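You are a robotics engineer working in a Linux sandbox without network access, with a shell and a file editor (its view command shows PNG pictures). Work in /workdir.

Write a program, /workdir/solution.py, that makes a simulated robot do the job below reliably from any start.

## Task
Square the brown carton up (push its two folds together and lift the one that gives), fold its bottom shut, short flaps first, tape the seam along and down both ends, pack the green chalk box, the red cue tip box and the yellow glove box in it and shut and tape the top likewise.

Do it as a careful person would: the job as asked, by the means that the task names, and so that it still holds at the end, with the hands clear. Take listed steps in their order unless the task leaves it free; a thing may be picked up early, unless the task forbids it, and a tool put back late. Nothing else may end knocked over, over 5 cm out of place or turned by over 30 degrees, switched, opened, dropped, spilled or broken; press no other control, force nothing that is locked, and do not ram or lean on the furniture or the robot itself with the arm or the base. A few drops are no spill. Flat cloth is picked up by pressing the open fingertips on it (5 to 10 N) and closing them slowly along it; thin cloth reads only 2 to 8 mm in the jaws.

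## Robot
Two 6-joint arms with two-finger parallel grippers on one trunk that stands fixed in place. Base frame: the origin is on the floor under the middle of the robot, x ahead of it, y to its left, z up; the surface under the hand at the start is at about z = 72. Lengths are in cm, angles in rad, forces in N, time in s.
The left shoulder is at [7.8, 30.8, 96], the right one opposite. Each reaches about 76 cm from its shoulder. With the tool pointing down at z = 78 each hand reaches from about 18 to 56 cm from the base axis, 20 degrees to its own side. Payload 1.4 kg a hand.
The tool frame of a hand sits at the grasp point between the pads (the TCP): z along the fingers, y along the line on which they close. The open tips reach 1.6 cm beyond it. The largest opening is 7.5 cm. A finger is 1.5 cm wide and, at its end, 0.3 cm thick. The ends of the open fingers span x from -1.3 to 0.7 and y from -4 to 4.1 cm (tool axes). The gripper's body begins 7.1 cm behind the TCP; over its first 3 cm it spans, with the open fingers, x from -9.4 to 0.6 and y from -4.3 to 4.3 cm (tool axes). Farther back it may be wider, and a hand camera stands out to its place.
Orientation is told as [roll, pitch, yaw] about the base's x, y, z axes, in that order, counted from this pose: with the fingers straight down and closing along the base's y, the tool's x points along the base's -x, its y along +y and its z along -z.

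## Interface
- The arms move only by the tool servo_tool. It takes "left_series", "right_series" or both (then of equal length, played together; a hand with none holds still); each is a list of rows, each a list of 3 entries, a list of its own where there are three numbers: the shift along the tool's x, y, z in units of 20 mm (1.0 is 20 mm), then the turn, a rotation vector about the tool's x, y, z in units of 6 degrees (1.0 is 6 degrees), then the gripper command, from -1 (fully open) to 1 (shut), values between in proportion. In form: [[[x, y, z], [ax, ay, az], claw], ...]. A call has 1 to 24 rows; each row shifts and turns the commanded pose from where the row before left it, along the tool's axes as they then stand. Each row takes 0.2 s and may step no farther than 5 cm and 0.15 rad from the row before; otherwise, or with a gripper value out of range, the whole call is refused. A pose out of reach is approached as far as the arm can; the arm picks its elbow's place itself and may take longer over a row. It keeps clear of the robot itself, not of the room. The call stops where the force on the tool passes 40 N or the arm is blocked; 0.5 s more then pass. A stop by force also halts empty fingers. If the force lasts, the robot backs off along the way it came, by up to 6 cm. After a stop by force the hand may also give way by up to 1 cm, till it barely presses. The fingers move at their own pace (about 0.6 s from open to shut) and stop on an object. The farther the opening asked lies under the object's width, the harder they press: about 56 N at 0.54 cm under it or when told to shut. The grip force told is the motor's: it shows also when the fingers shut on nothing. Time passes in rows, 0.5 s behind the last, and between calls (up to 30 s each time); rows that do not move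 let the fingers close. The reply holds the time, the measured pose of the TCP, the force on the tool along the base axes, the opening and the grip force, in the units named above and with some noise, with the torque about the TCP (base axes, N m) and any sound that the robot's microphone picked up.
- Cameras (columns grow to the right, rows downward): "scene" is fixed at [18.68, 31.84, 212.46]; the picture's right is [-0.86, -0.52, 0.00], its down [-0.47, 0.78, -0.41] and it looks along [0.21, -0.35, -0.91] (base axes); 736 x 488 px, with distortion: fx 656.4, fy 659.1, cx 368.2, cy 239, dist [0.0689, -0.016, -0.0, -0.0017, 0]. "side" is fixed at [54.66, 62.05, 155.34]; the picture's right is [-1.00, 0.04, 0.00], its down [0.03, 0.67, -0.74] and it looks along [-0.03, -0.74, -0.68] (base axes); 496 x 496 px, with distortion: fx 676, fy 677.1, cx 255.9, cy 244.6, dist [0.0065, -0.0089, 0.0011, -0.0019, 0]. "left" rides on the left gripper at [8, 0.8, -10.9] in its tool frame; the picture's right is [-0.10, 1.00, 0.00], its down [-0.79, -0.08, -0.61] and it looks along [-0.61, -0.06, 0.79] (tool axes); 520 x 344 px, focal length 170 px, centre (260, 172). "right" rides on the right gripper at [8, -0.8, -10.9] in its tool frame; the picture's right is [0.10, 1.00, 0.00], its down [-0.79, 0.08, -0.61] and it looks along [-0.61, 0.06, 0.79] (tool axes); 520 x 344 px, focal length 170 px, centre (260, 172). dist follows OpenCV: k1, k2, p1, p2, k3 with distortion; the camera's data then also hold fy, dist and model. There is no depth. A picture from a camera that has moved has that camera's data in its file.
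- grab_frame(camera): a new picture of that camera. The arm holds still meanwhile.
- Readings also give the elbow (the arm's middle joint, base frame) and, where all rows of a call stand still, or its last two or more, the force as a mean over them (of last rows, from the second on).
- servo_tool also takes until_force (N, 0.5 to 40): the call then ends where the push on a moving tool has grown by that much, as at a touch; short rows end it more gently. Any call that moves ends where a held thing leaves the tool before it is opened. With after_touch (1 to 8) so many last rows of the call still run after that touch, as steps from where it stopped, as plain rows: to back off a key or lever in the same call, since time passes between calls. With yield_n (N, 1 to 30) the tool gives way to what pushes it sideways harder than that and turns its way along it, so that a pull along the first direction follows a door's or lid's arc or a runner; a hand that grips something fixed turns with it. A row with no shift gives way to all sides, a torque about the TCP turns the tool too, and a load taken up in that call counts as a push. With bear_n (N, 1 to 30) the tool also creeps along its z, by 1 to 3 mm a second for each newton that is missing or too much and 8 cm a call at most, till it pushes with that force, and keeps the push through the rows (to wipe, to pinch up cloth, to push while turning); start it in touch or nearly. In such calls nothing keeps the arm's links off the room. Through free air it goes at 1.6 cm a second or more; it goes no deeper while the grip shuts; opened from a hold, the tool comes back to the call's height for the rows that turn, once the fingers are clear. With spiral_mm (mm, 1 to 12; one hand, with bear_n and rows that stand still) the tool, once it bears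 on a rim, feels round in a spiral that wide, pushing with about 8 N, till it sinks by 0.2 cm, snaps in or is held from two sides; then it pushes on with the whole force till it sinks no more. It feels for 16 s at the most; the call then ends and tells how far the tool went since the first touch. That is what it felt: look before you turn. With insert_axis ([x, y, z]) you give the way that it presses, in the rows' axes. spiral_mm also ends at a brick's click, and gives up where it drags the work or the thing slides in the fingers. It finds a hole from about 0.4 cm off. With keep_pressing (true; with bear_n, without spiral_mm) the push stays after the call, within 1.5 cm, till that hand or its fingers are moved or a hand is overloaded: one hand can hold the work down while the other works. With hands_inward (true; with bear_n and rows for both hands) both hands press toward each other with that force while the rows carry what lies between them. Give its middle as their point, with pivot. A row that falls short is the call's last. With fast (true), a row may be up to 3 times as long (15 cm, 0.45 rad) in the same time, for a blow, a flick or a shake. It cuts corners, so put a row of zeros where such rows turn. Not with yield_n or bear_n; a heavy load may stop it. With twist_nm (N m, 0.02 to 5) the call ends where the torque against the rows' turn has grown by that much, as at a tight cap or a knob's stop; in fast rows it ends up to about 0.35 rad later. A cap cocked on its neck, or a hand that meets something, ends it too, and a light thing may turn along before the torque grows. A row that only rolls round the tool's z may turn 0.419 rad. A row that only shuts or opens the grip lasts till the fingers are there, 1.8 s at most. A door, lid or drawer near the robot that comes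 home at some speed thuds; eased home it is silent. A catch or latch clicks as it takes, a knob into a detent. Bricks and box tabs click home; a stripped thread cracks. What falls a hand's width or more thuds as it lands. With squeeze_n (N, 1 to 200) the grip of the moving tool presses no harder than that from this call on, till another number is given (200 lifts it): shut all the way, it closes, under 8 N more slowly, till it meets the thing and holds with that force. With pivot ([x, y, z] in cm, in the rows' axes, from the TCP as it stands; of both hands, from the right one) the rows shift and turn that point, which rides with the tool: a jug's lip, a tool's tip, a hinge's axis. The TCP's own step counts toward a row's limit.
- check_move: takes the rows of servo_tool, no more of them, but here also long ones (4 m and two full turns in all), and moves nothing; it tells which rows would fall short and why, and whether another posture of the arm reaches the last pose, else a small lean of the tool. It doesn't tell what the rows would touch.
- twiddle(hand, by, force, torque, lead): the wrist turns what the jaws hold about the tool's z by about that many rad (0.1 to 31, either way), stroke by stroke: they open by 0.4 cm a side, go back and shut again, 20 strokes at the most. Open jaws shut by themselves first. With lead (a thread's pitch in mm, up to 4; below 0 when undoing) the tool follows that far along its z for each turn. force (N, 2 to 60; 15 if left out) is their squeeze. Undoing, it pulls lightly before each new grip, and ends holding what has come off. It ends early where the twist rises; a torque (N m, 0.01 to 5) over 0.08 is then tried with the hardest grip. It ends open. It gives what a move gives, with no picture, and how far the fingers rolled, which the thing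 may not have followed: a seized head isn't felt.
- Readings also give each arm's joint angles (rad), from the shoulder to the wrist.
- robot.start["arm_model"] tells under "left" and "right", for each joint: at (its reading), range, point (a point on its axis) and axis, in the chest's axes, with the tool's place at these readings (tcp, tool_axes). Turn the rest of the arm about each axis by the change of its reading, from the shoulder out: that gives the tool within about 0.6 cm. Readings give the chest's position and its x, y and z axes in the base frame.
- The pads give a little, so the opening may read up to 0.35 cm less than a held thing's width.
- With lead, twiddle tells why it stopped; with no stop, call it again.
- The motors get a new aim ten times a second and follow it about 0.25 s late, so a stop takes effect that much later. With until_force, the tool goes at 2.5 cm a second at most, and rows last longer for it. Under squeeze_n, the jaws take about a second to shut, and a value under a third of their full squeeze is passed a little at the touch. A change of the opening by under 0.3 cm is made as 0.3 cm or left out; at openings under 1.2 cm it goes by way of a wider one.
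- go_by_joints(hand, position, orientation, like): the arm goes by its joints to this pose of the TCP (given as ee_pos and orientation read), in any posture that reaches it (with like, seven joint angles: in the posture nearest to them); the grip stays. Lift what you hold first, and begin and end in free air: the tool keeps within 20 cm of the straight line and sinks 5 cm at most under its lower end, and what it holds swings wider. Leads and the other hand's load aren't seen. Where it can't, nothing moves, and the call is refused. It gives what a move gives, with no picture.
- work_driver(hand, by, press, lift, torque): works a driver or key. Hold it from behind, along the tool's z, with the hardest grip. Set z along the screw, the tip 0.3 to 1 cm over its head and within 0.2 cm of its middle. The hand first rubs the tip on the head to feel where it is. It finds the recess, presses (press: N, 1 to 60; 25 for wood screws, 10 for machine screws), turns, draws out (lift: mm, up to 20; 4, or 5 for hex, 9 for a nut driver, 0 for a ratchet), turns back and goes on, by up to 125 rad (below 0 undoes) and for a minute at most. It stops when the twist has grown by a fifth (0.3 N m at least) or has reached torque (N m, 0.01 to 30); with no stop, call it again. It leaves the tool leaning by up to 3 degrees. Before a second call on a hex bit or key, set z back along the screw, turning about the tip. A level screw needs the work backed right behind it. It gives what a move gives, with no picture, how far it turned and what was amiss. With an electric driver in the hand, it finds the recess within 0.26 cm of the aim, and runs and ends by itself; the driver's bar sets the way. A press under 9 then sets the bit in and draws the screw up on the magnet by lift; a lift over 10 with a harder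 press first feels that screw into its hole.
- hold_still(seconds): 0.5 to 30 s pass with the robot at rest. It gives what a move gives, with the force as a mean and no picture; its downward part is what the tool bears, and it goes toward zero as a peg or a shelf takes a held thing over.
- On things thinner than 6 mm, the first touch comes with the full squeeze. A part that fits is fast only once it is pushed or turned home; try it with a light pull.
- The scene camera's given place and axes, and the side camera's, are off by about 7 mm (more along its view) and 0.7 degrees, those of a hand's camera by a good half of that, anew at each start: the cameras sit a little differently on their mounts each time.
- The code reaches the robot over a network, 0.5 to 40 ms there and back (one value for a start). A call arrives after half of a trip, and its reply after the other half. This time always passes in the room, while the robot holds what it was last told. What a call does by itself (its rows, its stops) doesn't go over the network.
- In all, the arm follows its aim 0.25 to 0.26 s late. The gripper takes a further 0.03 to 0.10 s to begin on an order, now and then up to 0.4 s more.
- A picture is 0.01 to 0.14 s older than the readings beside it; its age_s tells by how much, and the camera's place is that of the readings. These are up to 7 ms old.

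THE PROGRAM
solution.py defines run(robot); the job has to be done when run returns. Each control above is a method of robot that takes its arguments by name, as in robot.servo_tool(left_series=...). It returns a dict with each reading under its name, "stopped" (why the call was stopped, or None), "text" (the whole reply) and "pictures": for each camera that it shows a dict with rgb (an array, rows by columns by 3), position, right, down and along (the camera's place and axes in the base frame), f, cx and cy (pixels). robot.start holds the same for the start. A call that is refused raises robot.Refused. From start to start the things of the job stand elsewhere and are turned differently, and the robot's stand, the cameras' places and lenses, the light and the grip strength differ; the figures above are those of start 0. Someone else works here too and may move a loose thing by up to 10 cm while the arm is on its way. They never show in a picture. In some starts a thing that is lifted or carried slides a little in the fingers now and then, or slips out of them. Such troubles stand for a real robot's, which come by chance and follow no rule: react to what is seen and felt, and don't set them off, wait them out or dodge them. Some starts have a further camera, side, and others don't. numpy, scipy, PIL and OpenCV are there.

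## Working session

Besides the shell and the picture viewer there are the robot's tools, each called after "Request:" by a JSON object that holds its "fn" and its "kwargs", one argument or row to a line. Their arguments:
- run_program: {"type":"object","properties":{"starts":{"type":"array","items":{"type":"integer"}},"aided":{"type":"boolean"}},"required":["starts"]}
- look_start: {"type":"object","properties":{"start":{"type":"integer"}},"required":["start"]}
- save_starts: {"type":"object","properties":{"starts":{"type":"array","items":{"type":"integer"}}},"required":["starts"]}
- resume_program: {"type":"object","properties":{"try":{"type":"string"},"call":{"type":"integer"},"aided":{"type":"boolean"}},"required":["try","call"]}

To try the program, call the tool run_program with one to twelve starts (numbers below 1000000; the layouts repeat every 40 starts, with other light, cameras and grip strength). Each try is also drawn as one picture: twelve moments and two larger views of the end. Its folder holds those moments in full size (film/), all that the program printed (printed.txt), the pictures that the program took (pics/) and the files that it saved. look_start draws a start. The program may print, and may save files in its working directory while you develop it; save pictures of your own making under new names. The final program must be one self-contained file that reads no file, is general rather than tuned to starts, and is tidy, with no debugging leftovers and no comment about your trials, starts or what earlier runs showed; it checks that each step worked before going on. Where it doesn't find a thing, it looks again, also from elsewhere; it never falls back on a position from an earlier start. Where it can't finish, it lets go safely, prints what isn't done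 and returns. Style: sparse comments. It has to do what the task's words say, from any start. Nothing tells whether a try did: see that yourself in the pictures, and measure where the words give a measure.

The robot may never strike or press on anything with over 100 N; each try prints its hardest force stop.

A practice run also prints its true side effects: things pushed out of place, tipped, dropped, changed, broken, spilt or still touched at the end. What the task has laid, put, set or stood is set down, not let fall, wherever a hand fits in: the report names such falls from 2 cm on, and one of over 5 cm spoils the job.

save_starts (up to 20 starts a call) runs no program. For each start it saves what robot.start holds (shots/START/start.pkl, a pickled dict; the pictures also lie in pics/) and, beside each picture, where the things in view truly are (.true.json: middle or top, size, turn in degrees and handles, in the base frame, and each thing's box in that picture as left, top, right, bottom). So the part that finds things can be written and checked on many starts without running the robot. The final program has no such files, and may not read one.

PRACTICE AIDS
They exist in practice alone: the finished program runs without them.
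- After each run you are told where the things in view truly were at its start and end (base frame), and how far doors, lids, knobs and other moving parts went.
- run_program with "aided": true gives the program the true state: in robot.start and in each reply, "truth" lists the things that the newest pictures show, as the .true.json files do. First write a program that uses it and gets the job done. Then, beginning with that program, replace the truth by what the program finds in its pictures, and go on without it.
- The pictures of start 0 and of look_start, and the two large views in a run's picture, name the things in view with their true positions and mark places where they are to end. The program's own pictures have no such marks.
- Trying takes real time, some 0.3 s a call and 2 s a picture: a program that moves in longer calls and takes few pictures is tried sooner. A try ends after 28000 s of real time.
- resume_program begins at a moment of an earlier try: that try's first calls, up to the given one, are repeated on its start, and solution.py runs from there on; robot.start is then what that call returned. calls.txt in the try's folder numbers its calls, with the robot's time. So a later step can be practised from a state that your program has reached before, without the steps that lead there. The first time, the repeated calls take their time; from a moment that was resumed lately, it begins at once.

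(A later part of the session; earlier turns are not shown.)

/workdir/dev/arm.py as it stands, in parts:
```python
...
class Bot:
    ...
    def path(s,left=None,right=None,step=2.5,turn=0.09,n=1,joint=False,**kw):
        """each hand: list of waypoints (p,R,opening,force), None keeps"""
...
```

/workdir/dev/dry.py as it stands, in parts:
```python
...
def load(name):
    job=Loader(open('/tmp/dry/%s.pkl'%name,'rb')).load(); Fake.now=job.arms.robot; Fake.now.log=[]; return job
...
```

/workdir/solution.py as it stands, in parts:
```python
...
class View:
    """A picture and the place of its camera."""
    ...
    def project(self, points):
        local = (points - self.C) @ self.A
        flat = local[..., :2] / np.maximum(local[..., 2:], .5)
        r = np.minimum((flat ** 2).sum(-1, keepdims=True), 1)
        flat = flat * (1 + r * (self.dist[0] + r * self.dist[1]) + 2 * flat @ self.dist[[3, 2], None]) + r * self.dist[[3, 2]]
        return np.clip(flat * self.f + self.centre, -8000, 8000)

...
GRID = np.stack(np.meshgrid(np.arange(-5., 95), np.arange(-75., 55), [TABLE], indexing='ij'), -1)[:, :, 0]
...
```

```bash
cd /workdir; ls runs/138_start381 runs/138_start381/pics | head -70; grep -n "white" src/*.py
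```

```text
runs/138_start381:
calls.txt
film
film.png
pics
printed.txt
solution.py

runs/138_start381/pics:
000_left.json
000_left.png
000_right.json
000_right.png
000_scene.json
000_scene.png
000_side.json
000_side.png
010_left.json
010_left.png
012_left.json
012_left.png
015_left.json
015_left.png
017_left.json
017_left.png
021_left.json
021_left.png
023_left.json
023_left.png
027_left.json
027_left.png
029_left.json
029_left.png
032_left.json
032_left.png
034_left.json
034_left.png
037_left.json
037_left.png
039_right.json
039_right.png
041_right.json
041_right.png
044_right.json
044_right.png
046_right.json
046_right.png
049_right.json
049_right.png
051_right.json
051_right.png
055_right.json
055_right.png
057_right.json
057_right.png
060_right.json
060_right.png
062_right.json
062_right.png
065_right.json
065_right.png
066_scene.json
066_scene.png
src/d_fit.py:13:    def __init__(self, view, white, loads=True):
src/d_fit.py:29:                              / np.float32(unit(white) * 3 ** .5), -1, 0)
src/d_fit.py:34:        self.level /= np.percentile(plain, 75) if len(plain) > 200 else white.mean()
src/g_bench.py:22:        self.arms, self.eyes, self.white = arms, Eyes(arms), {}
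src/g_bench.py:79:            self.white[camera] = np.median(plain[(plain.min(1) > 70) & (plain.max(1) < 1.3 * plain.min(1))], 0)
src/g_bench.py:80:        sights = [Sight(view, self.white[view.camera]) for view in views]
src/g_bench.py:127:        self.sights = [Sight(self.eyes.shoot(camera), self.white[camera]) for camera in (*HANDS, 'scene')]
src/g_bench.py:155:        axes, sights = R @ HOLD[1].T, [Sight(self.eyes.shoot(h), self.white[h], False) for h in HANDS]
```

```bash
cd /workdir; cat src/g_bench.py | sed -n 1,260p; cat runs/138_start381/printed.txt | tail -30
```

```text
# ---------------------------------------------------------------- keeping track of the table

# Joint angles from which the hand cameras see the table from many sides; the last ones are the arms' rest.
TOUR = {'left': vec([.21, -.35, 2.18, .69, .85, -1.83], [.31, .71, .62, 1.42, .96, -1.59], [.74, -.03, 1.65, 1.06, 1.61, -1.8],
                    [1.1, -.55, 2.46, .4, 2.14, -1.68], [.4, -.05, 1.74, .76, 1.26, .23], [.51, .72, .58, 1.35, 1.24, -.08],
                    [.12, .48, 1.13, 1.41, .8, 1.74], [.33, -.47, 2.37, .36, 1.07, 1.66], [1.04, -.6, 2.5, .19, 1.72, 1.39],
                    [.15, .28, 1.3, 1.18, 1.33, -.3], [.05, 0, 1.65, 1.15, 1, -.2]),
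        'right': vec([.19, -.09, 1.63, 1.09, 1.33, -.15], [1.05, -.56, 2.17, .99, 2.1, -.2], [.95, -.4, 1.98, 1.4, 2.12, 1.71],
                     [.1, .23, 1.27, 1.41, 1.56, 1.88], [-.56, -.05, 1.85, 1.32, .7, 1.82], [-.6, -.2, 1.7, 1.5, 1.6, 1.5],
                     [-.5, .05, 1.45, 1.5, 1.6, -1.5], [.13, .43, 1.09, 1.36, 1.5, -1.88], [.71, -.46, 2.12, .91, 1.95, -1.86],
                     [-.57, -.5, 2.1, 1.19, .88, -1.77], [-.35, -.1, 1.72, 1.35, .95, -.7])}
UNSEEN = block(vec(70, 0, 85), 55 * X, 150 * Y, 13 * Z)
EYE, GAZES = vec(8, 0, -10.9), unit(vec([-.22, 0, 1], [-.25, .85, 1], [-.25, -.85, 1]))


class Bench:
    """What lies where."""

    def __init__(self, arms):
        self.arms, self.eyes, self.white = arms, Eyes(arms), {}
        self.carton, self.gun, self.boxes = Lying([0, 0, -135, 2]), Gun([0, 0, -45]), [Box(paint) for paint in BOXES]
        self.fixed, self.loose, self.sights = [TOP, UNSEEN], [], []
        self.scene = vec(*arms.robot.start['pictures']['scene']['position'])

    def blocks(self, *without):
        without += tuple(load.thing for load in self.arms.load.values())
        return self.fixed + [grown(b, .6) for thing in self.loose if thing not in without and not thing.floor
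                             for b in thing.blocks()]

    def inside(self, points):
        """How far points lie from the table's front edge and from its left one."""
        return (points - self.corner) @ self.inward.T

    def safe(self, points):
        return self.inside(points).min((-1, -2)) + 2

    def go(self, h, goal):
        """Take a hand somewhere; tells whether the other one had to give way."""
        try:
            return self.arms.travel(h, goal, self.blocks())
        except NoWay:
            self.arms.travel(OTHER[h], TOUR[OTHER[h]][-1], self.blocks())
            self.arms.travel(h, goal, self.blocks())
            return True

    def set_down(self, h, way=None):
        """Set down what a hand holds, by default where it was taken."""
        arms, load = self.arms, self.arms.load[h]
        way = way or load.origin
        self.go(h, Way(way.p + 7 * Z, way.R))
        arms.move(step=1.5, **{h: Way(way.p + 1.5 * Z)})
        arms.move(step=.4, **{h: Way(way.p - .3 * Z)})
        arms.load[h], load.thing.x = EMPTY, load.thing.carried(load.origin, *way[:2])
        arms.move(rows=2, **{h: Way()})
        arms.grip(h, way.opening)
        arms.move(**{h: Way(way.p + 7 * Z)})

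    def tour(self):
        arms, views = self.arms, []
        for h in HANDS:
            p = arms.goal(h)[0]
            arms.move(**{h: Way(vec(*p[:2], max(p[2], 103.5)) + 3 * unit((BASE[h] - p) * [1, 1, 0]))})
        for h in HANDS:
            arms.travel(h, TOUR[h][-1], [UNSEEN])
        for h in HANDS:
            for angles in TOUR[h]:
                arms.travel(h, angles, [UNSEEN])
                views.append(self.eyes.shoot(h))
        return views + [self.eyes.shoot('scene')]

    def survey(self):
        views = self.tour()
        points = self.eyes.calibrate(views)
        for camera in (*HANDS, 'scene'):
            plain = np.vstack([cv2.remap(view.rgb, np.float32(view.project(GRID[25:55, 50:90])), None, 1).reshape(-1, 3)
                               for view in views if view.camera == camera]).astype(float)
            self.white[camera] = np.median(plain[(plain.min(1) > 70) & (plain.max(1) < 1.3 * plain.min(1))], 0)
        sights = [Sight(view, self.white[view.camera]) for view in views]
        self.corner, away = table_corner(sights)
        self.furnish(away, leaflet(points))
        back, along = np.moveaxis(self.inside(GRID), -1, 0)
        table = (back > 0) & (back < 42) & (along > 0)
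        for thing, where in ((self.carton, along < 60), *((box, along < 35) for box in self.boxes),
                             (self.gun, (along > 45) & (GRID[..., 1] < -20) & (GRID[..., 0] > 7))):
            self.find(thing, sights, table & where)
            self.loose.append(thing)
        self.fence()

    def furnish(self, away, tent):
        """Beyond the table's left edge there is a rail, and at its back the leaflet."""
        along = np.cross(away, Z)
        self.inward = np.array([away, along])
        self.fixed = [TOP, block(self.corner + 30 * away - 30.5 * along, 90 * away, 30 * along, 9 * Z)] + (
            tent or [block(self.corner + 50 * away + 40 * along, 12 * away, 30 * along, 27 * Z)])

    def fence(self):
        """What lies beyond the gun is not part of the job."""
        away, along = self.inward
        self.fixed.append(block(self.corner + 40 * away + (self.inside(self.gun.at)[1] + 47) * along,
                                40 * away, 30 * along, 7 * Z))

    def search(self, thing, sights, where):
        blocks = self.blocks(thing)[1:]
        votes = np.where(where, heat(sights, thing.paint, thing.height, blocks), np.float32(-1))
        plain, keen = peak(votes, thing.across), peak(np.maximum(votes, 0), thing.across)
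        return max((self.search_at(thing, sights, at, blocks) for at in [plain, keen][:1 + (norm(plain - keen) > 5)]),
                   key=lambda found: found.score)

    def search_at(self, thing, sights, at, blocks):
        sights = sorted(sights, key=lambda sight: -sight.shows(at + thing.height * Z, thing.across / 2))[:6]
        tries = [fit(sights, thing.shape, [*(at - thing.ahead * heading(yaw))[:2], yaw, *thing.x[3:]],
                     thing.roaming * vec(*thing.spread), blocks, 10) for yaw in thing.x[2] + vec(*thing.turns)]
        return fit(sights, thing.shape, max(tries, key=lambda found: found.score).x, thing.spread, blocks)

    def find(self, thing, sights, where):
        found = self.search(thing, sights, where)
        if found.fill > thing.least and found.seen > 1.5:
            thing.x = found.x
        else:
            thing.x[:2] = found.x[:2]
            if self.look(thing, 2.5) > 2:
                self.look(thing, 2.5)

    def behold(self):
        self.sights = [Sight(self.eyes.shoot(camera), self.white[camera]) for camera in (*HANDS, 'scene')]
        return self.sights

    def glance(self, thing, doubt=1, around=False, earlier=()):
        """Find a thing anew from where the hands are; gives how far off it was, or None if it is not seen well."""
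        sights = [*earlier, *self.behold()]
        found = fit(sights, thing.shape, thing.x, doubt * vec(*thing.spread), self.blocks(thing)[1:])
        if around and (found.fill < thing.least + .15 or thing.gap(found.x) > 3):
            other = self.search(thing, sights, norm(GRID - thing.at - thing.ahead * thing.axes[:, 0], axis=-1) < 16)
            found = other if other.score > found.score + 3 else found
        if around and isinstance(thing, Box):
            other = fit(sights, thing.tipped().shape, found.x, 1.5 * vec(*thing.spread), self.blocks(thing)[1:])
            if other.score > 1.08 * found.score > 0:
                thing.size, found = thing.tipped().size, other
        trusted = (1.2, 3, np.inf)[around + int(found.seen > 1.2)]
        if found.fill < thing.least or found.seen < .5 or thing.gap(found.x) > trusted:
            return None
        off, thing.x = thing.gap(found.x), found.x
        return off

    def slip(self):
        """How far the roller of the held gun is from where it should be, in the gun's axes."""
        def shape(x):
            Q = axes @ spin(1, x[:, 3] * DEG)
            return {'roll': (p + x[:, :3] @ axes.T)[:, None, None]
                    + (GUN_PAINTS['roll'] - HOLD[0]) @ np.swapaxes(Q, 1, 2)[:, None]}

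        (p, R), load = self.arms.pose('right'), self.arms.load['right']
        axes, sights = R @ HOLD[1].T, [Sight(self.eyes.shoot(h), self.white[h], False) for h in HANDS]
        found = fit(sights, shape, np.zeros(4), (.5, .3, 1, 2))
        if found.fill < .4 or self.arms.width('right') < 1.2:
            raise Trouble('the gun is not in the fingers as it was taken')
        off = found.x[:3] + (spin(1, found.x[3] * DEG) - np.eye(3)) @ (ROLLER - HOLD[0])
        if norm(off) > 2.2:
            self.arms.load['right'] = load._replace(origin=load.origin._replace(p=load.origin.p - self.gun.axes @ found.x[:3]))
            raise Trouble('the gun has slid in the fingers')
        return off

    def tape_seen(self, carton, aside=0):
        """What the last pictures say for tape (up to 1) or against it: at four spots of the seam, and down the two ends."""
        u, v = carton.side(0)[0], carton.side(2)[0]
        top = carton.at + carton.top * Z + aside * v
        spots = [(top + along * u, Z) for along in (-8.5, -3, 3, 8.5)] + [(top + 11.4 * out - 1.8 * Z, out) for out in (u, -u)]
        votes = [[cv2.remap(sight.map('tape'), np.float32([sight.view.project(spot + np.outer((-1, 0, 1), v))]), None, 1).mean()
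                  for sight in self.sights if unit(sight.view.C - spot) @ out > .2] for spot, out in spots]
        return vec(*(max(filter(None, row), default=0) for row in votes))

    def watch(self, h, thing, avoid=NOTHING, variant=0, ends=False):
        """Take a hand to where its camera sees a thing and the scene camera still does; it peers under the plate sideways."""
        arms, point = self.arms, thing.at + thing.height * Z + thing.ahead * thing.axes[:, 0]
        spots, now = thing.outline() + thing.height / 2 * Z, place(*arms.goal(h), EYE[None])
        under = distance(spots, [UNDER_PLATE]).min() < 0
        R = cone(-Z, (0, 15, 30, 45, 60), 12 if under else 8)
        i, j, far = combinations(range(len(R)), range(3 if under else 1), vec(20, 27, 36))
        R, gaze = R[i], apply(R[i], GAZES[j])
        eye = point - (far + thing.across)[:, None] * gaze
        P, rays = eye - R @ EYE, (spots - eye[:, None]) @ R
        missed = (abs(np.arctan2(-rays[..., 0], rays[..., 2]) / DEG - 11) > 17).mean(1)
        shaded = (distance(np.linspace(spots, eye[:, None], 20), [PLATE]).min(0) < .5).mean(1)
        cost = (3 * (1 - gaze @ unit(heading(SIDE[h] * (70 + 40 * variant)) - 1.3 * Z)) + 4 * missed + 32 * shaded ** 2
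                + .2 * norm(joints(h, P, R)[0] - arms.aim[h], axis=1) + (far > 30) / 2 + np.maximum(SIDE[h] * P[:, 1], 0) / 12
                + abs(variant) * np.maximum(3 - norm(eye - now, axis=1) / 4, 0))
        if ends:
            out = -SIDE[h] * thing.side(0)[0]
            cost += 25 * np.maximum(.45 - unit(eye - point - 11.4 * out) @ out, 0)
        load, blocks = arms.load[h], [grown(b, 1.5) for b in self.blocks()] + [PLATE, grown(TOP, 7)]
        options = rate(h, [Stage(P, R, blocks, 7.5, 0 * Z, load.balls)], cost, 200)
        hulls, line = options.hulls[0], unit(self.scene - point)
        aside = (norm(np.cross(hulls[..., :3] - point, line), axis=-1) - hulls[..., 3]).min(1)
        spare = np.minimum(options.room, apart(hulls, np.vstack([arms.hull(OTHER[h]), avoid])) - 3.5)
        best = (1.5 * worth(spare) - options.cost + .15 * np.minimum(aside, thing.across)).argmax()
        i = options.index[best]
        goal = Way(P[i], R[i], None if load.weight else 7.5) if spare[best] > 0 else TOUR[h][-1]
        self.go(h, goal)

    def look(self, thing, doubt=1.5, ends=False):
        """Look at a thing with all cameras, and again from elsewhere if it is not seen well."""
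        earlier = []
        for variant in (0, -1, 1):
            for h in HANDS:
                try:
                    self.watch(h, thing, variant=variant, ends=ends)
                except Trouble:
                    self.arms.let_go()
            off = self.glance(thing, doubt, True, earlier)
            if off is not None:
                return off
            earlier += self.sights
        raise Trouble(f'the {thing.name} is not to be seen')

    def adopt(self, carton):
        self.loose[self.loose.index(self.carton)] = self.carton = carton

    def seek(self, *states):
        """The carton as it would lie in each of these states, the likeliest first; the hands keep high above it."""
        for h in HANDS:
            self.arms.travel(h, TOUR[h][-1], self.blocks() + [UNSEEN])
        sights, where, fits = self.behold(), norm(GRID - self.carton.at, axis=-1) < 30, []
        for state in states:
            self.adopt(state)
            fits.append(self.search(state, sights, where))
        return [states[i].but(fits[i].x) for i in np.argsort([-merit(found) for found in fits])]

    def identify(self, *states):
        """Find out in which of these states the carton is; the first one is expected."""
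        self.adopt(states[0])
        for h in HANDS:
            with suppress(Trouble):
                self.watch(h, self.carton)
        seen = self.glance(self.carton, 2, True) is not None
        fits = [fit(self.sights, state.shape, state.x, 3 * vec(*state.spread), self.blocks(self.carton)[1:]) for state in states]
        best = np.argmax([merit(found) for found in fits])
        if best or not seen:
            self.adopt(states[best].but(fits[best].x))
            self.look(self.carton, 2)
        if isinstance(self.carton, Standing) and any(isinstance(state, Toppled) for state in states):
            self.adopt(self.way_up(self.carton))

    def way_up(self, carton):
        """The carton has the same outline either way up; a strip that stands out along its top tells its bottom."""
        shut = Standing([*carton.x[:4], 92, 92, 90, 90])
        seam, *beside = (self.tape_seen(shut, aside)[:4].mean() for aside in (0, -5, 5))
        return shut if seam - np.mean(beside) > (.95 if carton.upright else .6) else Standing([*carton.x[:4], 0, 0, 0, 0], True)
numpy/_core/fromnumeric.py:3860: RuntimeWarning: Mean of empty slice.
  return _methods._mean(a, axis=axis, dtype=dtype,
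numpy/_core/_methods.py:136: RuntimeWarning: invalid value encountered in divide
  ret = um.true_divide(
Traceback (most recent call last):
  File "solution.py", line 2710, in run
    step()
    ~~~~^^
  File "solution.py", line 2690, in begin
    self.bench.survey()
    ~~~~~~~~~~~~~~~~~^^
  File "solution.py", line 1990, in survey
    self.find(thing, sights, table & where)
    ~~~~~~~~~^^^^^^^^^^^^^^^^^^^^^^^^^^^^^^
  File "solution.py", line 2026, in find
    if self.look(thing, 2.5) > 2:
       ~~~~~~~~~^^^^^^^^^^^^
  File "solution.py", line 2111, in look
    self.watch(h, thing, variant=variant, ends=ends)
    ~~~~~~~~~~^^^^^^^^^^^^^^^^^^^^^^^^^^^^^^^^^^^^^^
  File "solution.py", line 2100, in watch
    best = (1.5 * worth(spare) - options.cost + .15 * np.minimum(aside, thing.across)).argmax()
ValueError: attempt to get argmax of an empty sequence
```

```bash
cd /workdir; cat > /tmp/w381.py <<'E'
import cv2, numpy as np, glob
P='runs/138_start381/pics/'
ims=[cv2.imread(P+n) for n in ('066_scene.png','021_left.png','029_left.png','044_right.png','051_right.png','037_left.png')]
ims=[cv2.resize(i,(520,344)) for i in ims]
cv2.imwrite('v/a.jpg',np.vstack([np.hstack(ims[:3]),np.hstack(ims[3:])]))
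E
python3 /tmp/w381.py; sed -n 1,75p src/d_fit.py; grep -n "def run" -A25 src/h_job.py
```

```text
# ---------------------------------------------------------------- finding things

# Hue (degrees), its tolerance and half the usual saturation.
PAINTS = {'brown': (44.5, 10.5, .19), 'yellow': (22, 12, .2), 'red': (85, 11, .25), 'green': (-63, 22, .14),
          'tape': (40, 12, .5)}
GRID = np.stack(np.meshgrid(np.arange(-5., 95), np.arange(-75., 55), [TABLE], indexing='ij'), -1)[:, :, 0]


class Sight:
    """What the pixels of a view speak for: from -1 (against) to 1 (for), and 0 where something is in the way."""

    def __init__(self, view, white, loads=True):
        self.view, self.maps, hulls = view, {}, []
        for h, (angles, width, held) in view.arms.items():
            c = chain(h, angles + OFFSET[h])
            body = skin(c, width, held if loads else NOTHING)
            hulls += ([body[norm(body[:, :3] - view.C, axis=1) > 6] + [0, 0, 0, .25], links(c)] if h == view.camera
                      else [body + [0, 0, 0, .6], hull(c)])
        hulls, blocks = np.vstack(hulls), [grown(b, .4) for b in TRUNK]
        rows, columns = view.rgb.shape[:2]
        pixels = np.stack(np.meshgrid(np.arange(1.5, columns, 4), np.arange(1.5, rows, 4)), -1)
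        self.rays = (view.rays(pixels.reshape(-1, 2)) @ view.A.T).reshape(*pixels.shape[:2], 3)
        away = hulls[:, :3] - view.C
        far = norm(away, axis=1)
        wide = np.sqrt(np.maximum(1 - ((hulls[:, 3] + .015 * far) / far) ** 2, 0))
        self.hidden = (self.rays @ unit(away[wide > 0]).T > wide[wide > 0]).any(-1) | (self.depth(blocks) < np.inf)
        r, g, b = np.moveaxis(cv2.GaussianBlur(view.rgb.astype(np.float32), (0, 0), .6)
                              / np.float32(unit(white) * 3 ** .5), -1, 0)
        self.level = (r + g + b) / 3
        self.hue, self.strength = np.arctan2(r - g, g - b) / DEG, np.hypot(r - g, g - b) / (self.level + 10)
        middle = self.depth([block(vec(36, -5, TABLE), 18 * X, 28 * Y, .1 * Z)]) < np.inf
        plain = self.level[self.shown(self.hidden | ~middle) & (self.strength < .08)]
        self.level /= np.percentile(plain, 75) if len(plain) > 200 else white.mean()

    def depth(self, blocks):
        found = np.full(self.rays.shape[:2], np.inf)
        for b in blocks:
            dual = np.linalg.inv(b[1:])
            start, pace = (self.view.C - b[0]) @ dual, self.rays @ dual + 1e-9
            enter, leave = ((-np.sign(pace) - start) / pace).max(-1), ((np.sign(pace) - start) / pace).min(-1)
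            found = np.where(np.maximum(enter, 0) < leave, np.minimum(found, enter), found)
        return found

    def shown(self, hidden):
        return cv2.resize(np.float32(hidden), self.level.shape[::-1]) < .3

    def shows(self, point, radius):
        """How well the surroundings of a point are seen."""
        spots = np.int32(self.view.project(point + radius * heading(np.arange(0, 360, 30))) // 4)
        within = ((spots >= 0) & (spots < self.hidden.shape[::-1])).all(1)
        free = ~self.hidden[spots[within, 1], spots[within, 0]]
        return free.sum() * self.view.f[0] / (norm(point - self.view.C) + 20) * (self.view.A[:, 2] @ (point - self.view.C) > 0)

    def likeness(self, paint):
        if paint == 'table':
            return np.minimum(2 - self.strength / .07, (self.level - .52) / .1)
        if paint == 'dark':
            return (.5 - self.level) / .12
        if paint == 'roll':
            return np.max([np.minimum(self.likeness(other), most) for other, most in (('tape', 1), ('hub', .2), ('brown', 0))], 0)
        if paint == 'hub':
            return np.maximum(self.likeness('red'), np.minimum((.3 - self.level) / .08, 0))
        hue, tolerance, half = PAINTS[paint]
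        value = np.minimum(2 * self.strength / half - 2, (tolerance - abs(self.hue - hue)) / 3)
        label = np.minimum(np.maximum(self.level - 1.1, .4 - self.level) / .1 - 1, 0)
        return np.where(self.strength < .2, np.maximum(value, label), value) if paint in BOXES else value

    def map(self, paint, blocks=(), far=1e3):
        """Blocks nearer than `far` hide what is sought; those behind it may look like it, and so count less."""
        if paint not in self.maps:
            self.maps[paint] = np.clip(self.likeness(paint), -1, 1).astype(np.float32)
        depth = self.depth(blocks)
        votes = self.maps[paint] * self.shown(self.hidden | (depth < far))
        return np.where(self.shown(depth < np.inf), votes, np.minimum(votes, .3 * votes))
553:def run(robot):
554-    job = Job(robot)
555-    steps = job.steps()
556-    for i, (name, step) in enumerate(steps):
557-        try:
558-            step()
559-        except Trouble as trouble:
560-            print(f'Stopped while {name}: {trouble}. Not done:', '; '.join(name for name, _ in steps[i:]))
561-            job.arms.let_go()
562-            return
563-    print('The carton is packed and taped.')
```

View /workdir/v/a.jpg

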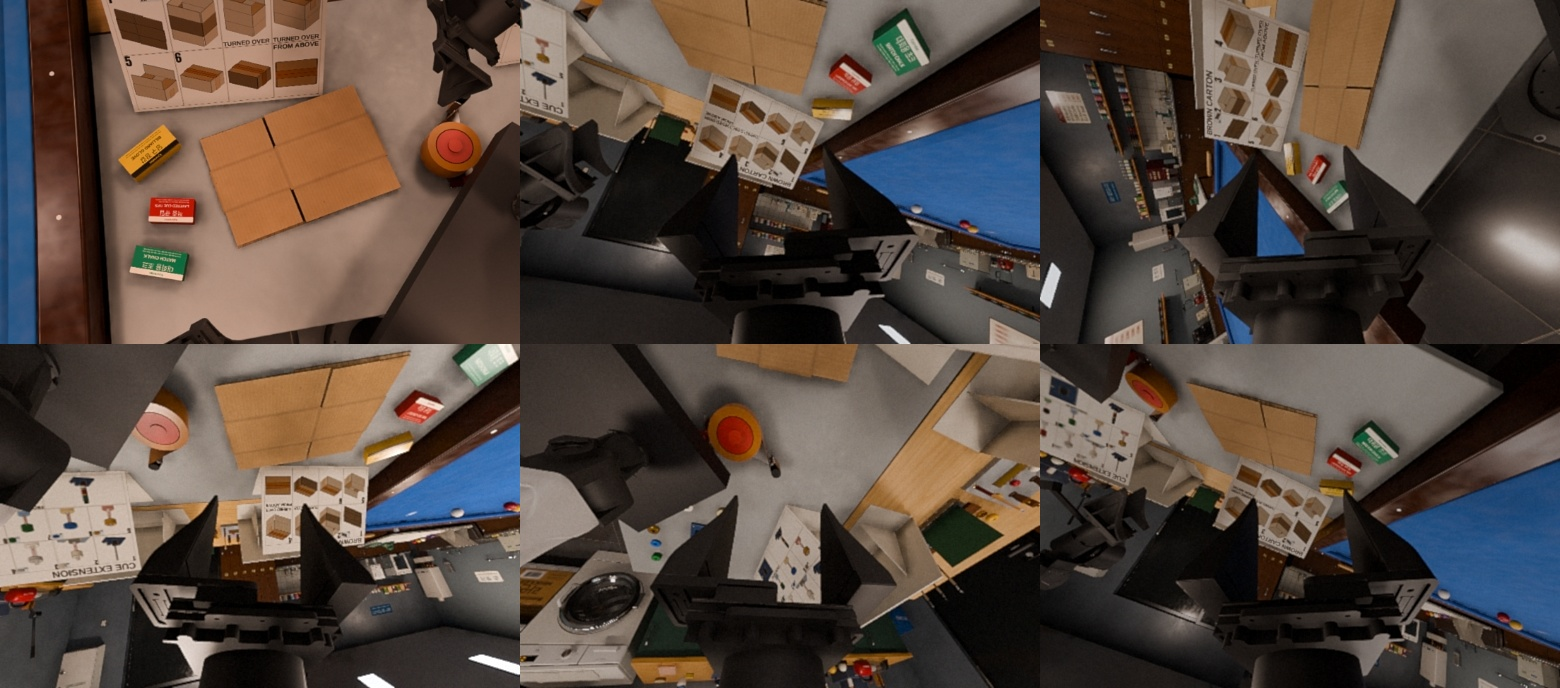

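```bash
cd /workdir; ls shots 2>/dev/null | wc -l; ls shots | head -100 | tr '\n' ' '; echo; ls -d runs/*/pics | wc -l; sed -n 1,60p src/c_see.py; cat runs/138_start381/pics/000_scene.json | head -c 900
```

```text
40
0 1 10 11 12 13 14 15 16 17 18 19 2 20 21 22 23 24 25 26 27 28 29 3 30 31 32 33 34 35 36 37 38 39 4 5 6 7 8 9 
21

# ---------------------------------------------------------------- pictures

SAG = vec(0, .5, .2, 0, 0, 0) * DEG


class View:
    """A picture and the place of its camera."""

    def __init__(self, camera, picture):
        self.camera, self.rgb, self.C = camera, picture['rgb'], vec(*picture['position'])
        self.A = frame(vec(*picture['along']), x=vec(*picture['right']))
        self.f, self.centre = vec(picture['f'], picture.get('fy', picture['f'])), vec(picture['cx'], picture['cy']) - .5
        self.dist = vec(*picture.get('dist', [0] * 5))
        self.told = self.C, self.A

    def project(self, points):
        local = (points - self.C) @ self.A
        flat = local[..., :2] / np.maximum(local[..., 2:], .5)
        r = np.minimum((flat ** 2).sum(-1, keepdims=True), 1)
        flat = flat * (1 + r * (self.dist[0] + r * self.dist[1]) + 2 * flat @ self.dist[[3, 2], None]) + r * self.dist[[3, 2]]
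        return np.clip(flat * self.f + self.centre, -8000, 8000)

    def rays(self, pixels):
        flat = cv2.undistortPoints(((pixels - self.centre) / self.f).reshape(-1, 1, 2), np.eye(3), self.dist)[:, 0]
        return unit(np.c_[flat, np.ones(len(flat))])

    def features(self):
        grey = cv2.resize(cv2.cvtColor(self.rgb, cv2.COLOR_RGB2GRAY), None, fx=2, fy=2, interpolation=cv2.INTER_CUBIC)
        mask = np.full(grey.shape, 255, np.uint8)
        if self.camera in HANDS:
            mask[280:, 220:820] = 0
        spots, looks = cv2.SIFT_create(2500, contrastThreshold=.012).detectAndCompute(grey, mask)
        small = [i for i, spot in enumerate(spots) if spot.size < 16]
        pixels = np.array([spots[i].pt for i in small]) / 2 - .375
        return self.rays(pixels), np.sqrt(looks / looks.sum(1, keepdims=True))[small]


def matches(views):
    """Spots seen in two views: both views' numbers, and the rays to the spot in their cameras' axes."""
    features, found = [view.features() for view in views], []
    for i, (rays, looks) in enumerate(features):
        for j, (others, likes) in enumerate(features[:i]):
            alike = looks @ likes.T
            own, best = np.arange(len(rays)), alike.argmax(1)
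            first, mutual = alike[own, best], alike.argmax(0)[best] == own
            alike[own, best] = 0
            good = np.nonzero(mutual & (1 - first < .6 * (1 - alike.max(1))))[0][:150]
            if len(good) >= 8:
                found.append((np.full(len(good), i), np.full(len(good), j), rays[good], others[best[good]]))
    return [np.concatenate(column) for column in zip(*found)]


def miss(base, a, b):
    """By how much (rad) two rays from cameras that lie `base` apart fail to meet."""
    na, nb = np.cross(base, a), np.cross(base, b)
    return (na * b).sum(1) / np.sqrt((na ** 2).sum(1) + (nb ** 2).sum(1) + 1e-9)


class Eyes:
{"position": [34.85, 12.13, 168.45], "right": [-0.8142, -0.5805, 0.0], "down": [-0.5552, 0.7787, -0.2921], "along": [0.1696, -0.2378, -0.9564], "f": 656.4, "cx": 368.2, "cy": 239.0, "fy": 659.1, "dist": [0.0689, -0.016, -0.0, -0.0017, 0], "model": "radial", "age_s": 0.023}
```

```bash
cd /workdir; cat > /tmp/w2.py <<'E'
import cv2, numpy as np, glob, json, importlib.util, sys
sp=importlib.util.spec_from_file_location('S','solution.py'); S=importlib.util.module_from_spec(sp); sp.loader.exec_module(S)
def view(path,cam):
    d=json.load(open(path[:-4]+'.json')); d['rgb']=cv2.imread(path)[...,::-1].copy(); return S.View(cam,d)
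def plain(views):
    return np.vstack([cv2.remap(v.rgb, np.float32(v.project(S.GRID[25:55, 50:90])), None, 1).reshape(-1, 3) for v in views]).astype(float)
if __name__=='__main__':
  for d in sorted(glob.glob('runs/*/pics'))+sorted(glob.glob('shots/*/pics')):
    out=[]
    for cam in ('scene','left','right'):
        ps=sorted(glob.glob(d+f'/*_{cam}.png'))
        if not ps: continue
        if cam=='scene': ps=ps[:1]
        else: ps=ps[1:12]
        if not ps: continue
        p=plain([view(x,cam) for x in ps])
        b=p[p.min(1)>70]; r=b.max(1)/b.min(1)
        w=np.median(b[r<1.3],0) if (r<1.3).any() else np.zeros(3)
        out.append(f'{cam[0]} n{(r<1.3).sum():5d} w{w.astype(int)} p{np.percentile(r,[5,10,25]).round(2)}')
    print(d.split('/')[1][:13],' | '.join(out))
E
python3 /tmp/w2.py
```

```text
136_start364 s n  346 w[178 169 159] p[1.1  1.1  1.13] | l n 3312 w[147 155 163] p[1.08 1.1  1.13] | r n 2612 w[163 160 156] p[1.02 1.02 1.06]
136_start365 s n  352 w[169 160 149] p[1.1  1.1  1.15] | l n 3502 w[158 151 144] p[1.08 1.08 1.11] | r n 2661 w[138 130 120] p[1.13 1.13 1.15]
136_start366 s n  422 w[129 121 112] p[1.13 1.13 1.14] | l n 4012 w[168 157 145] p[1.14 1.14 1.16] | r n 2799 w[149 145 134] p[1.09 1.09 1.1 ]
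136_start367 s n  248 w[164 157 147] p[1.08 1.09 1.13] | l n 2229 w[143 137 126] p[1.12 1.13 1.17] | r n 1704 w[154 144 132] p[1.14 1.15 1.18]
136_start368 s n  289 w[132 122 114] p[1.13 1.14 1.15] | l n 3211 w[142 134 126] p[1.1  1.11 1.12] | r n 2899 w[163 154 144] p[1.12 1.13 1.14]
136_start369 s n  294 w[130 122 114] p[1.11 1.12 1.14] | l n 3383 w[156 148 139] p[1.1  1.11 1.13] | r n 2367 w[175 165 158] p[1.09 1.1  1.14]
136_start370 s n  473 w[153 146 141] p[1.07 1.08 1.09] | l n 4374 w[166 160 155] p[1.06 1.06 1.07] | r n 3191 w[159 148 138] p[1.13 1.13 1.15]
136_start371 s n  412 w[148 135 127] p[1.14 1.15 1.17] | l n 4161 w[147 144 140] p[1.03 1.03 1.05] | r n 2960 w[162 153 144] p[1.11 1.11 1.13]
136_start372 s n  536 w[144 139 135] p[1.05 1.05 1.06] | l n 5967 w[157 154 149] p[1.04 1.04 1.05] | r n 4832 w[143 140 130] p[1.08 1.08 1.09]
136_start373 s n  102 w[149 137 130] p[1.12 1.14 1.74] | l n 3534 w[165 157 152] p[1.07 1.07 1.09] | r n 2871 w[149 139 135] p[1.08 1.08 1.1 ]
137_start373 s n  102 w[149 137 130] p[1.12 1.14 1.74] | l n 3524 w[165 157 152] p[1.07 1.07 1.09] | r n 2872 w[149 139 136] p[1.08 1.08 1.1 ]
138_start374 s n  419 w[120 108 100] p[1.17 1.17 1.19] | l n 3701 w[149 146 137] p[1.06 1.07 1.09] | r n 2991 w[148 135 125] p[1.16 1.17 1.18]
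138_start375 s n  399 w[115 113 105] p[1.07 1.07 1.08] | l n 4665 w[149 147 140] p[1.04 1.05 1.06] | r n 3577 w[132 127 116] p[1.11 1.12 1.12]
138_start376 s n  326 w[157 147 143] p[1.08 1.09 1.1 ] | l n 2975 w[149 141 135] p[1.09 1.1  1.11] | r n 2387 w[141 133 126] p[1.09 1.1  1.12]
138_start377 s n  340 w[169 158 145] p[1.16 1.16 1.18] | l n 3227 w[181 173 165] p[1.08 1.09 1.11] | r n 3169 w[170 162 153] p[1.1  1.1  1.12]
138_start378 s n  149 w[153 146 137] p[1.1  1.13 1.79] | l n 1414 w[143 136 126] p[1.12 1.14 1.7 ] | r n 1451 w[161 151 141] p[1.12 1.14 1.39]
138_start379 s n  356 w[134 128 122] p[1.08 1.08 1.1 ] | l n 3156 w[126 122 115] p[1.08 1.09 1.11] | r n 2595 w[147 138 128] p[1.12 1.13 1.16]
138_start380 s n  300 w[164 152 142] p[1.14 1.15 1.18] | l n 3925 w[161 158 154] p[1.03 1.03 1.05] | r n 3263 w[169 164 158] p[1.06 1.06 1.09]
138_start381 s n    0 w[0 0 0] p[1.35 1.36 1.4 ] | l n 5396 w[123 115 108] p[1.11 1.12 1.13] | r n 4566 w[151 140 132] p[1.12 1.13 1.14]
138_start386 s n  157 w[140 136 130] p[1.05 1.06 1.1 ] | l n 2331 w[143 132 122] p[1.16 1.16 1.18] | r n 2652 w[147 138 123] p[1.17 1.18 1.19]
138_start413 s n  359 w[146 141 134] p[1.07 1.08 1.09] | l n 3409 w[152 144 135] p[1.11 1.11 1.12] | r n 2689 w[145 140 131] p[1.09 1.09 1.11]
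0 s n  509 w[129 124 114] p[1.11 1.11 1.12]
1 s n  334 w[156 145 140] p[1.09 1.09 1.11]
10 s n  419 w[142 132 121] p[1.1  1.11 1.15]
11 s n  440 w[149 137 128] p[1.14 1.15 1.17]
12 s n  560 w[163 158 149] p[1.06 1.06 1.09]
13 s n   82 w[127 123 114] p[1.09 1.11 1.32]
14 s n  430 w[116 110 104] p[1.09 1.09 1.1 ]
15 s n  532 w[168 154 145] p[1.14 1.14 1.15]
16 s n  328 w[151 153 153] p[1.01 1.01 1.02]
17 s n  350 w[162 159 160] p[1.01 1.01 1.03]
18 s n  138 w[141 133 126] p[1.1  1.12 1.69]
19 s n  322 w[150 143 136] p[1.07 1.08 1.12]
2 s n  347 w[161 149 133] p[1.18 1.19 1.21]
20 s n  475 w[159 150 141] p[1.11 1.11 1.12]
21 s n  710 w[158 154 150] p[1.03 1.03 1.05]
22 s n  347 w[164 151 140] p[1.1  1.11 1.15]
23 s n  407 w[155 158 153] p[1.03 1.03 1.04]
24 s n  356 w[127 117 110] p[1.11 1.12 1.14]
25 s n  131 w[154 143 131] p[1.16 1.17 1.9 ]
26 s n  208 w[154 148 140] p[1.09 1.09 1.17]
27 s n  376 w[153 145 137] p[1.05 1.06 1.15]
28 s n  293 w[142 137 130] p[1.08 1.08 1.1 ]
29 s n  208 w[153 148 141] p[1.06 1.08 1.25]
3 s n  561 w[122 115 110] p[1.08 1.09 1.1 ]
30 s n  386 w[142 139 131] p[1.06 1.07 1.1 ]
31 s n  336 w[185 178 175] p[1.04 1.05 1.07]
32 s n  292 w[136 130 124] p[1.07 1.08 1.1 ]
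33 s n  225 w[138 128 121] p[1.12 1.13 1.15]
34 s n  366 w[143 135 123] p[1.13 1.14 1.16]
35 s n  439 w[175 167 159] p[1.07 1.08 1.08]
36 s n  195 w[151 142 135] p[1.09 1.1  1.12]
37 s n  421 w[152 142 135] p[1.1  1.11 1.13]
38 s n  217 w[154 152 145] p[1.05 1.05 1.08]
39 s n  249 w[121 116 108] p[1.11 1.12 1.12]
4 s n  257 w[148 146 140] p[1.04 1.05 1.1 ]
5 s n  236 w[136 128 121] p[1.1  1.1  1.11]
6 s n  418 w[128 126 125] p[1.01 1.01 1.02]
7 s n  238 w[139 131 131] p[1.05 1.06 1.07]
8 s n  392 w[157 155 145] p[1.06 1.06 1.09]
9 s n  340 w[136 130 121] p[1.09 1.1  1.12]
```

```bash
cd /workdir; grep -n "^def rate" -A42 src/a_geo.py; grep -n "def let_go" -A22 src/b_arm.py; grep -n "class Trouble" -B1 -A8 src/*.py; grep -n "Refused" src/*.py; cat dev/mk.sh; grep -n "def run" -A40 dev/tail*.py | head -70
```

```text
311:def rate(h, stages, cost=0, keep=60):
312-    """Rank candidate hand poses (the first axis of each stage) by cost and by the least room they leave."""
313-    n = max(len(s.P) if s.P.ndim > 1 else 1 for s in stages)
314-    found = [joints(h, np.broadcast_to(s.P, (n, 3)), np.broadcast_to(s.R, (n, 3, 3))) for s in stages]
315-    index, cost = np.arange(n), cost + sum((np.exp(((stages[0].R * R).sum((-1, -2)) - 3) / .06) for R in SHUNNED[h]), np.zeros(n))
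316-    spare = np.minimum(3, 10 * np.min([margin for _, margin in found], 0))
317-
318-    def prune(most):
319-        order = np.argsort(cost[index] - worth(spare))[:most]
320-        order = order[spare[order] > min(0, spare[order].max() - .5)]
321-        return index[order], spare[order]
322-
323-    led = []
324-    index, spare = prune(n)
325-    for s, (Q, _) in zip(stages, found):
326-        led.append(Q.copy())
327-        if s.force.any():
328-            led[-1][index] += spring(h, chain(h, Q[index]), s.force)
329-            spare = np.minimum(spare, np.minimum(10 * slack(h, led[-1][index]), guard(h, led[-1][index], s.opening)) + .5)
330-        spare = np.minimum(spare, guard(h, Q[index], s.opening))
331-    for s, (Q, _) in zip(stages, found):
332-        index, spare = prune(1500)
333-        c = chain(h, Q[index])
334-        spare = np.minimum(spare, np.minimum(room(links(c), s.blocks), 3 * room(skin(c, s.opening, s.held), s.blocks)))
335-    index, spare = prune(keep)
336-    return Options(index, spare, cost[index], [hull(chain(h, Q[index]), s.opening, s.held) for s, Q in zip(stages, led)])
337-
338-
339-def pair(first, second, together):
340-    """The best two options and their room, given which of their stages happen together."""
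341-    gap = np.min([[apart(one, second.hulls[j]) for one in first.hulls[i]] for i, j in together], 0)
342-    a, b = first.room[:, None], second.room[None]
343-    spare = np.minimum(gap - 1, np.minimum(a, b))
344-    value = worth(spare) + .1 * (a + b) + .03 * np.minimum(gap, 8) - first.cost[:, None] - second.cost
345-    i, j = np.unravel_index(value.argmax(), value.shape)
346-    return first.index[i], second.index[j], spare[i, j]
159:    def let_go(self):
160-        """Ease off, open hands that carry nothing, and draw back."""
161-        with suppress(Trouble):
162-            self.move(rows=4, **{h: Way(*self.pose(h), force=0 * Z) for h in HANDS})
163-        for h in HANDS:
164-            if not self.carrying(h) and self.width(h) < 7:
165-                with suppress(Trouble):
166-                    self.grip(h, min(self.width(h) + 3.5, 7.5))
167-            with suppress(Trouble):
168-                self.withdraw(h)
169-
170-    def settle(self, h):
171-        """Name the commanded pose anew: it is lost at a stop, and drifts when rows fall short by too little to be told."""
172-        if self.unsure[h]:
173-            self.reset(h)
174-        c = chain(h, self.sent[h])
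175-        try:
176-            self.note(self.robot.go_by_joints(
177-                hand=h, position=(c.P - SHIFT[h]).tolist(), like=np.insert(self.sent[h], 2, 0).tolist(),
178-                orientation=Rotation.from_matrix(c.R * [-1, 1, -1]).as_euler('xyz').tolist()))
179-            self.unsure[h] = False
180-        except self.robot.Refused:
181-            pass
src/a_geo.py-23-
src/a_geo.py:24:class Trouble(Exception):
src/a_geo.py-25-    """A step has not worked."""
src/a_geo.py-26-
src/a_geo.py-27-
src/a_geo.py-28-class NoWay(Trouble):
src/a_geo.py-29-    """No free way leads a hand to its goal."""
src/a_geo.py-30-
src/a_geo.py-31-
src/a_geo.py-32-# ---------------------------------------------------------------- geometry
src/b_arm.py:97:            except self.robot.Refused as refusal:
src/b_arm.py:180:        except self.robot.Refused:
#!/bin/bash
# mk.sh [UPTO] [RESUME run] : build solution.py with the dev tail
cd /workdir; echo -e "\nUPTO=${1:-99}; RESUME='${2:-}'" > /tmp/cfg.py; python3 dev/build.py dev/tail.py /tmp/cfg.py "${@:3}"; python3 -m py_compile solution.py
99:def run(robot):
100-    L=Logged(robot); L.step=0
101-    if robot.start.get('t',0)>1:
102-        def same(f):
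103-            u=Loader(open(f,'rb')); u.robot=L; d=u.load(); return d if abs(d['t']-robot.start['t'])<.3 else None
104-        d=next(filter(None,map(same,sorted(glob.glob('/workdir/runs/%s_start%s/ck*.pkl'%(RESUME,os.getcwd().split('start')[-1]))))))
105-        job=d['job']; L.step=d['step']; L.n=d['n']; L.T={**d['T'],**L.T}; OFFSET.update(d['OFFSET']); SHIFT.update(d['SHIFT'])
106-    else: job=Job(L)
107-    instrument(L,job); steps=job.steps(); GL['L']=L
108-    for i,(name,step) in list(enumerate(steps))[L.step:UPTO]:
109-        L.step=i; L.say('STEP',i,name); L.mark()
110-        try: step()
111-        except Trouble as e:
112-            L.say('STOPPED',e); print('STOPPED',name,':',str(e)[:150],'t%.0f'%L.t); job.arms.let_go(); return
113-        except Exception:
114-            L.say('CRASH',traceback.format_exc()); print('CRASH',name,traceback.format_exc()[-300:]); return
115-        if i==0: L.say('  corner',fm(job.bench.corner),fm([bearing(job.bench.inward[0])]),'offsets',*(fm(OFFSET[h]/DEG) for h in HANDS),'fixed',len(job.bench.fixed))
116-    L.step+=1; L.mark(); L.say('END'); print('END t%.0f'%L.t)
```

```bash
cd /workdir; grep -n "argmax()\|argmin()\|\[0\]$" src/f_steps.py src/h_job.py src/g_bench.py src/b_arm.py | head -50; cat runs/138_start374/printed.txt | head -30
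```

```text
src/f_steps.py:126:    cost = stop.cost[stop.index == i][0] + lift.cost[lift.index == j][0]
src/f_steps.py:212:        i = options.index[0]
src/f_steps.py:230:            d = carton.side(k)[0]
src/f_steps.py:245:            i = options.index[0]
src/f_steps.py:284:        d = carton.side(k)[0]
src/f_steps.py:307:    point = carton.on_flap(k, angle, np.interp(angle, [0, 90], [6, 5.3]), gap + .4)[0]
src/f_steps.py:318:        d = carton.side(k)[0]
src/f_steps.py:471:        wall = roll((-12.6, -3.3, 84), (-12.6, -3.3, 84, 4.5), (-12.6, -.6, 84, 4.5))[0]
src/f_steps.py:504:    R, P = gun.axes @ HOLD[1], gun.at + gun.axes @ HOLD[0]
src/f_steps.py:546:    i = options.index[0]
src/f_steps.py:568:    i = options.index[0]
src/f_steps.py:656:        i = options.index[0]
src/f_steps.py:700:        i = options.index[0]
src/f_steps.py:737:        i = options.index[0]
src/h_job.py:9:        i = dear.argmin()
src/h_job.py:306:            box, goal = moves[0]
src/g_bench.py:63:            p = arms.goal(h)[0]
src/g_bench.py:167:        u, v = carton.side(0)[0], carton.side(2)[0]
src/g_bench.py:190:            out = -SIDE[h] * thing.side(0)[0]
src/g_bench.py:197:        best = (1.5 * worth(spare) - options.cost + .15 * np.minimum(aside, thing.across)).argmax()
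src/b_arm.py:103:            end = batch[done - 1][0]
src/b_arm.py:139:                Q = joints(h, p0 + (p1 - p0) * u, R0 @ Rotation.from_rotvec(rotvec(R0.T @ R1) * u).as_matrix())[0]
src/b_arm.py:157:            self.move(step=1.5, **{h: Way(p + shifts[(spare > 0).argmax()], force=0 * Z)})
src/b_arm.py:226:            near = joints(h, c.P + shifts, np.broadcast_to(c.R, (125, 3, 3)))[0]
src/b_arm.py:242:            before, path = dijkstra(length + .1 + 4 * lacks, indices=1, return_predecessors=True)[1], [0]
Trouble: the arms have no room for it
Trouble: the arms have no room for it
Trouble: the arms have no room for it
Trouble: the arms have no room for it
Trouble: the arms have no room for it
Trouble: the arms have no room for it
Trouble: the arms have no room for it
Trouble: the arms have no room for it
Trouble: the arms have no room for it
Trouble: a finger has come down on the gun
Trouble: a finger has come down on the gun
Trouble: the arms have no room for it
The carton is packed and taped.
```

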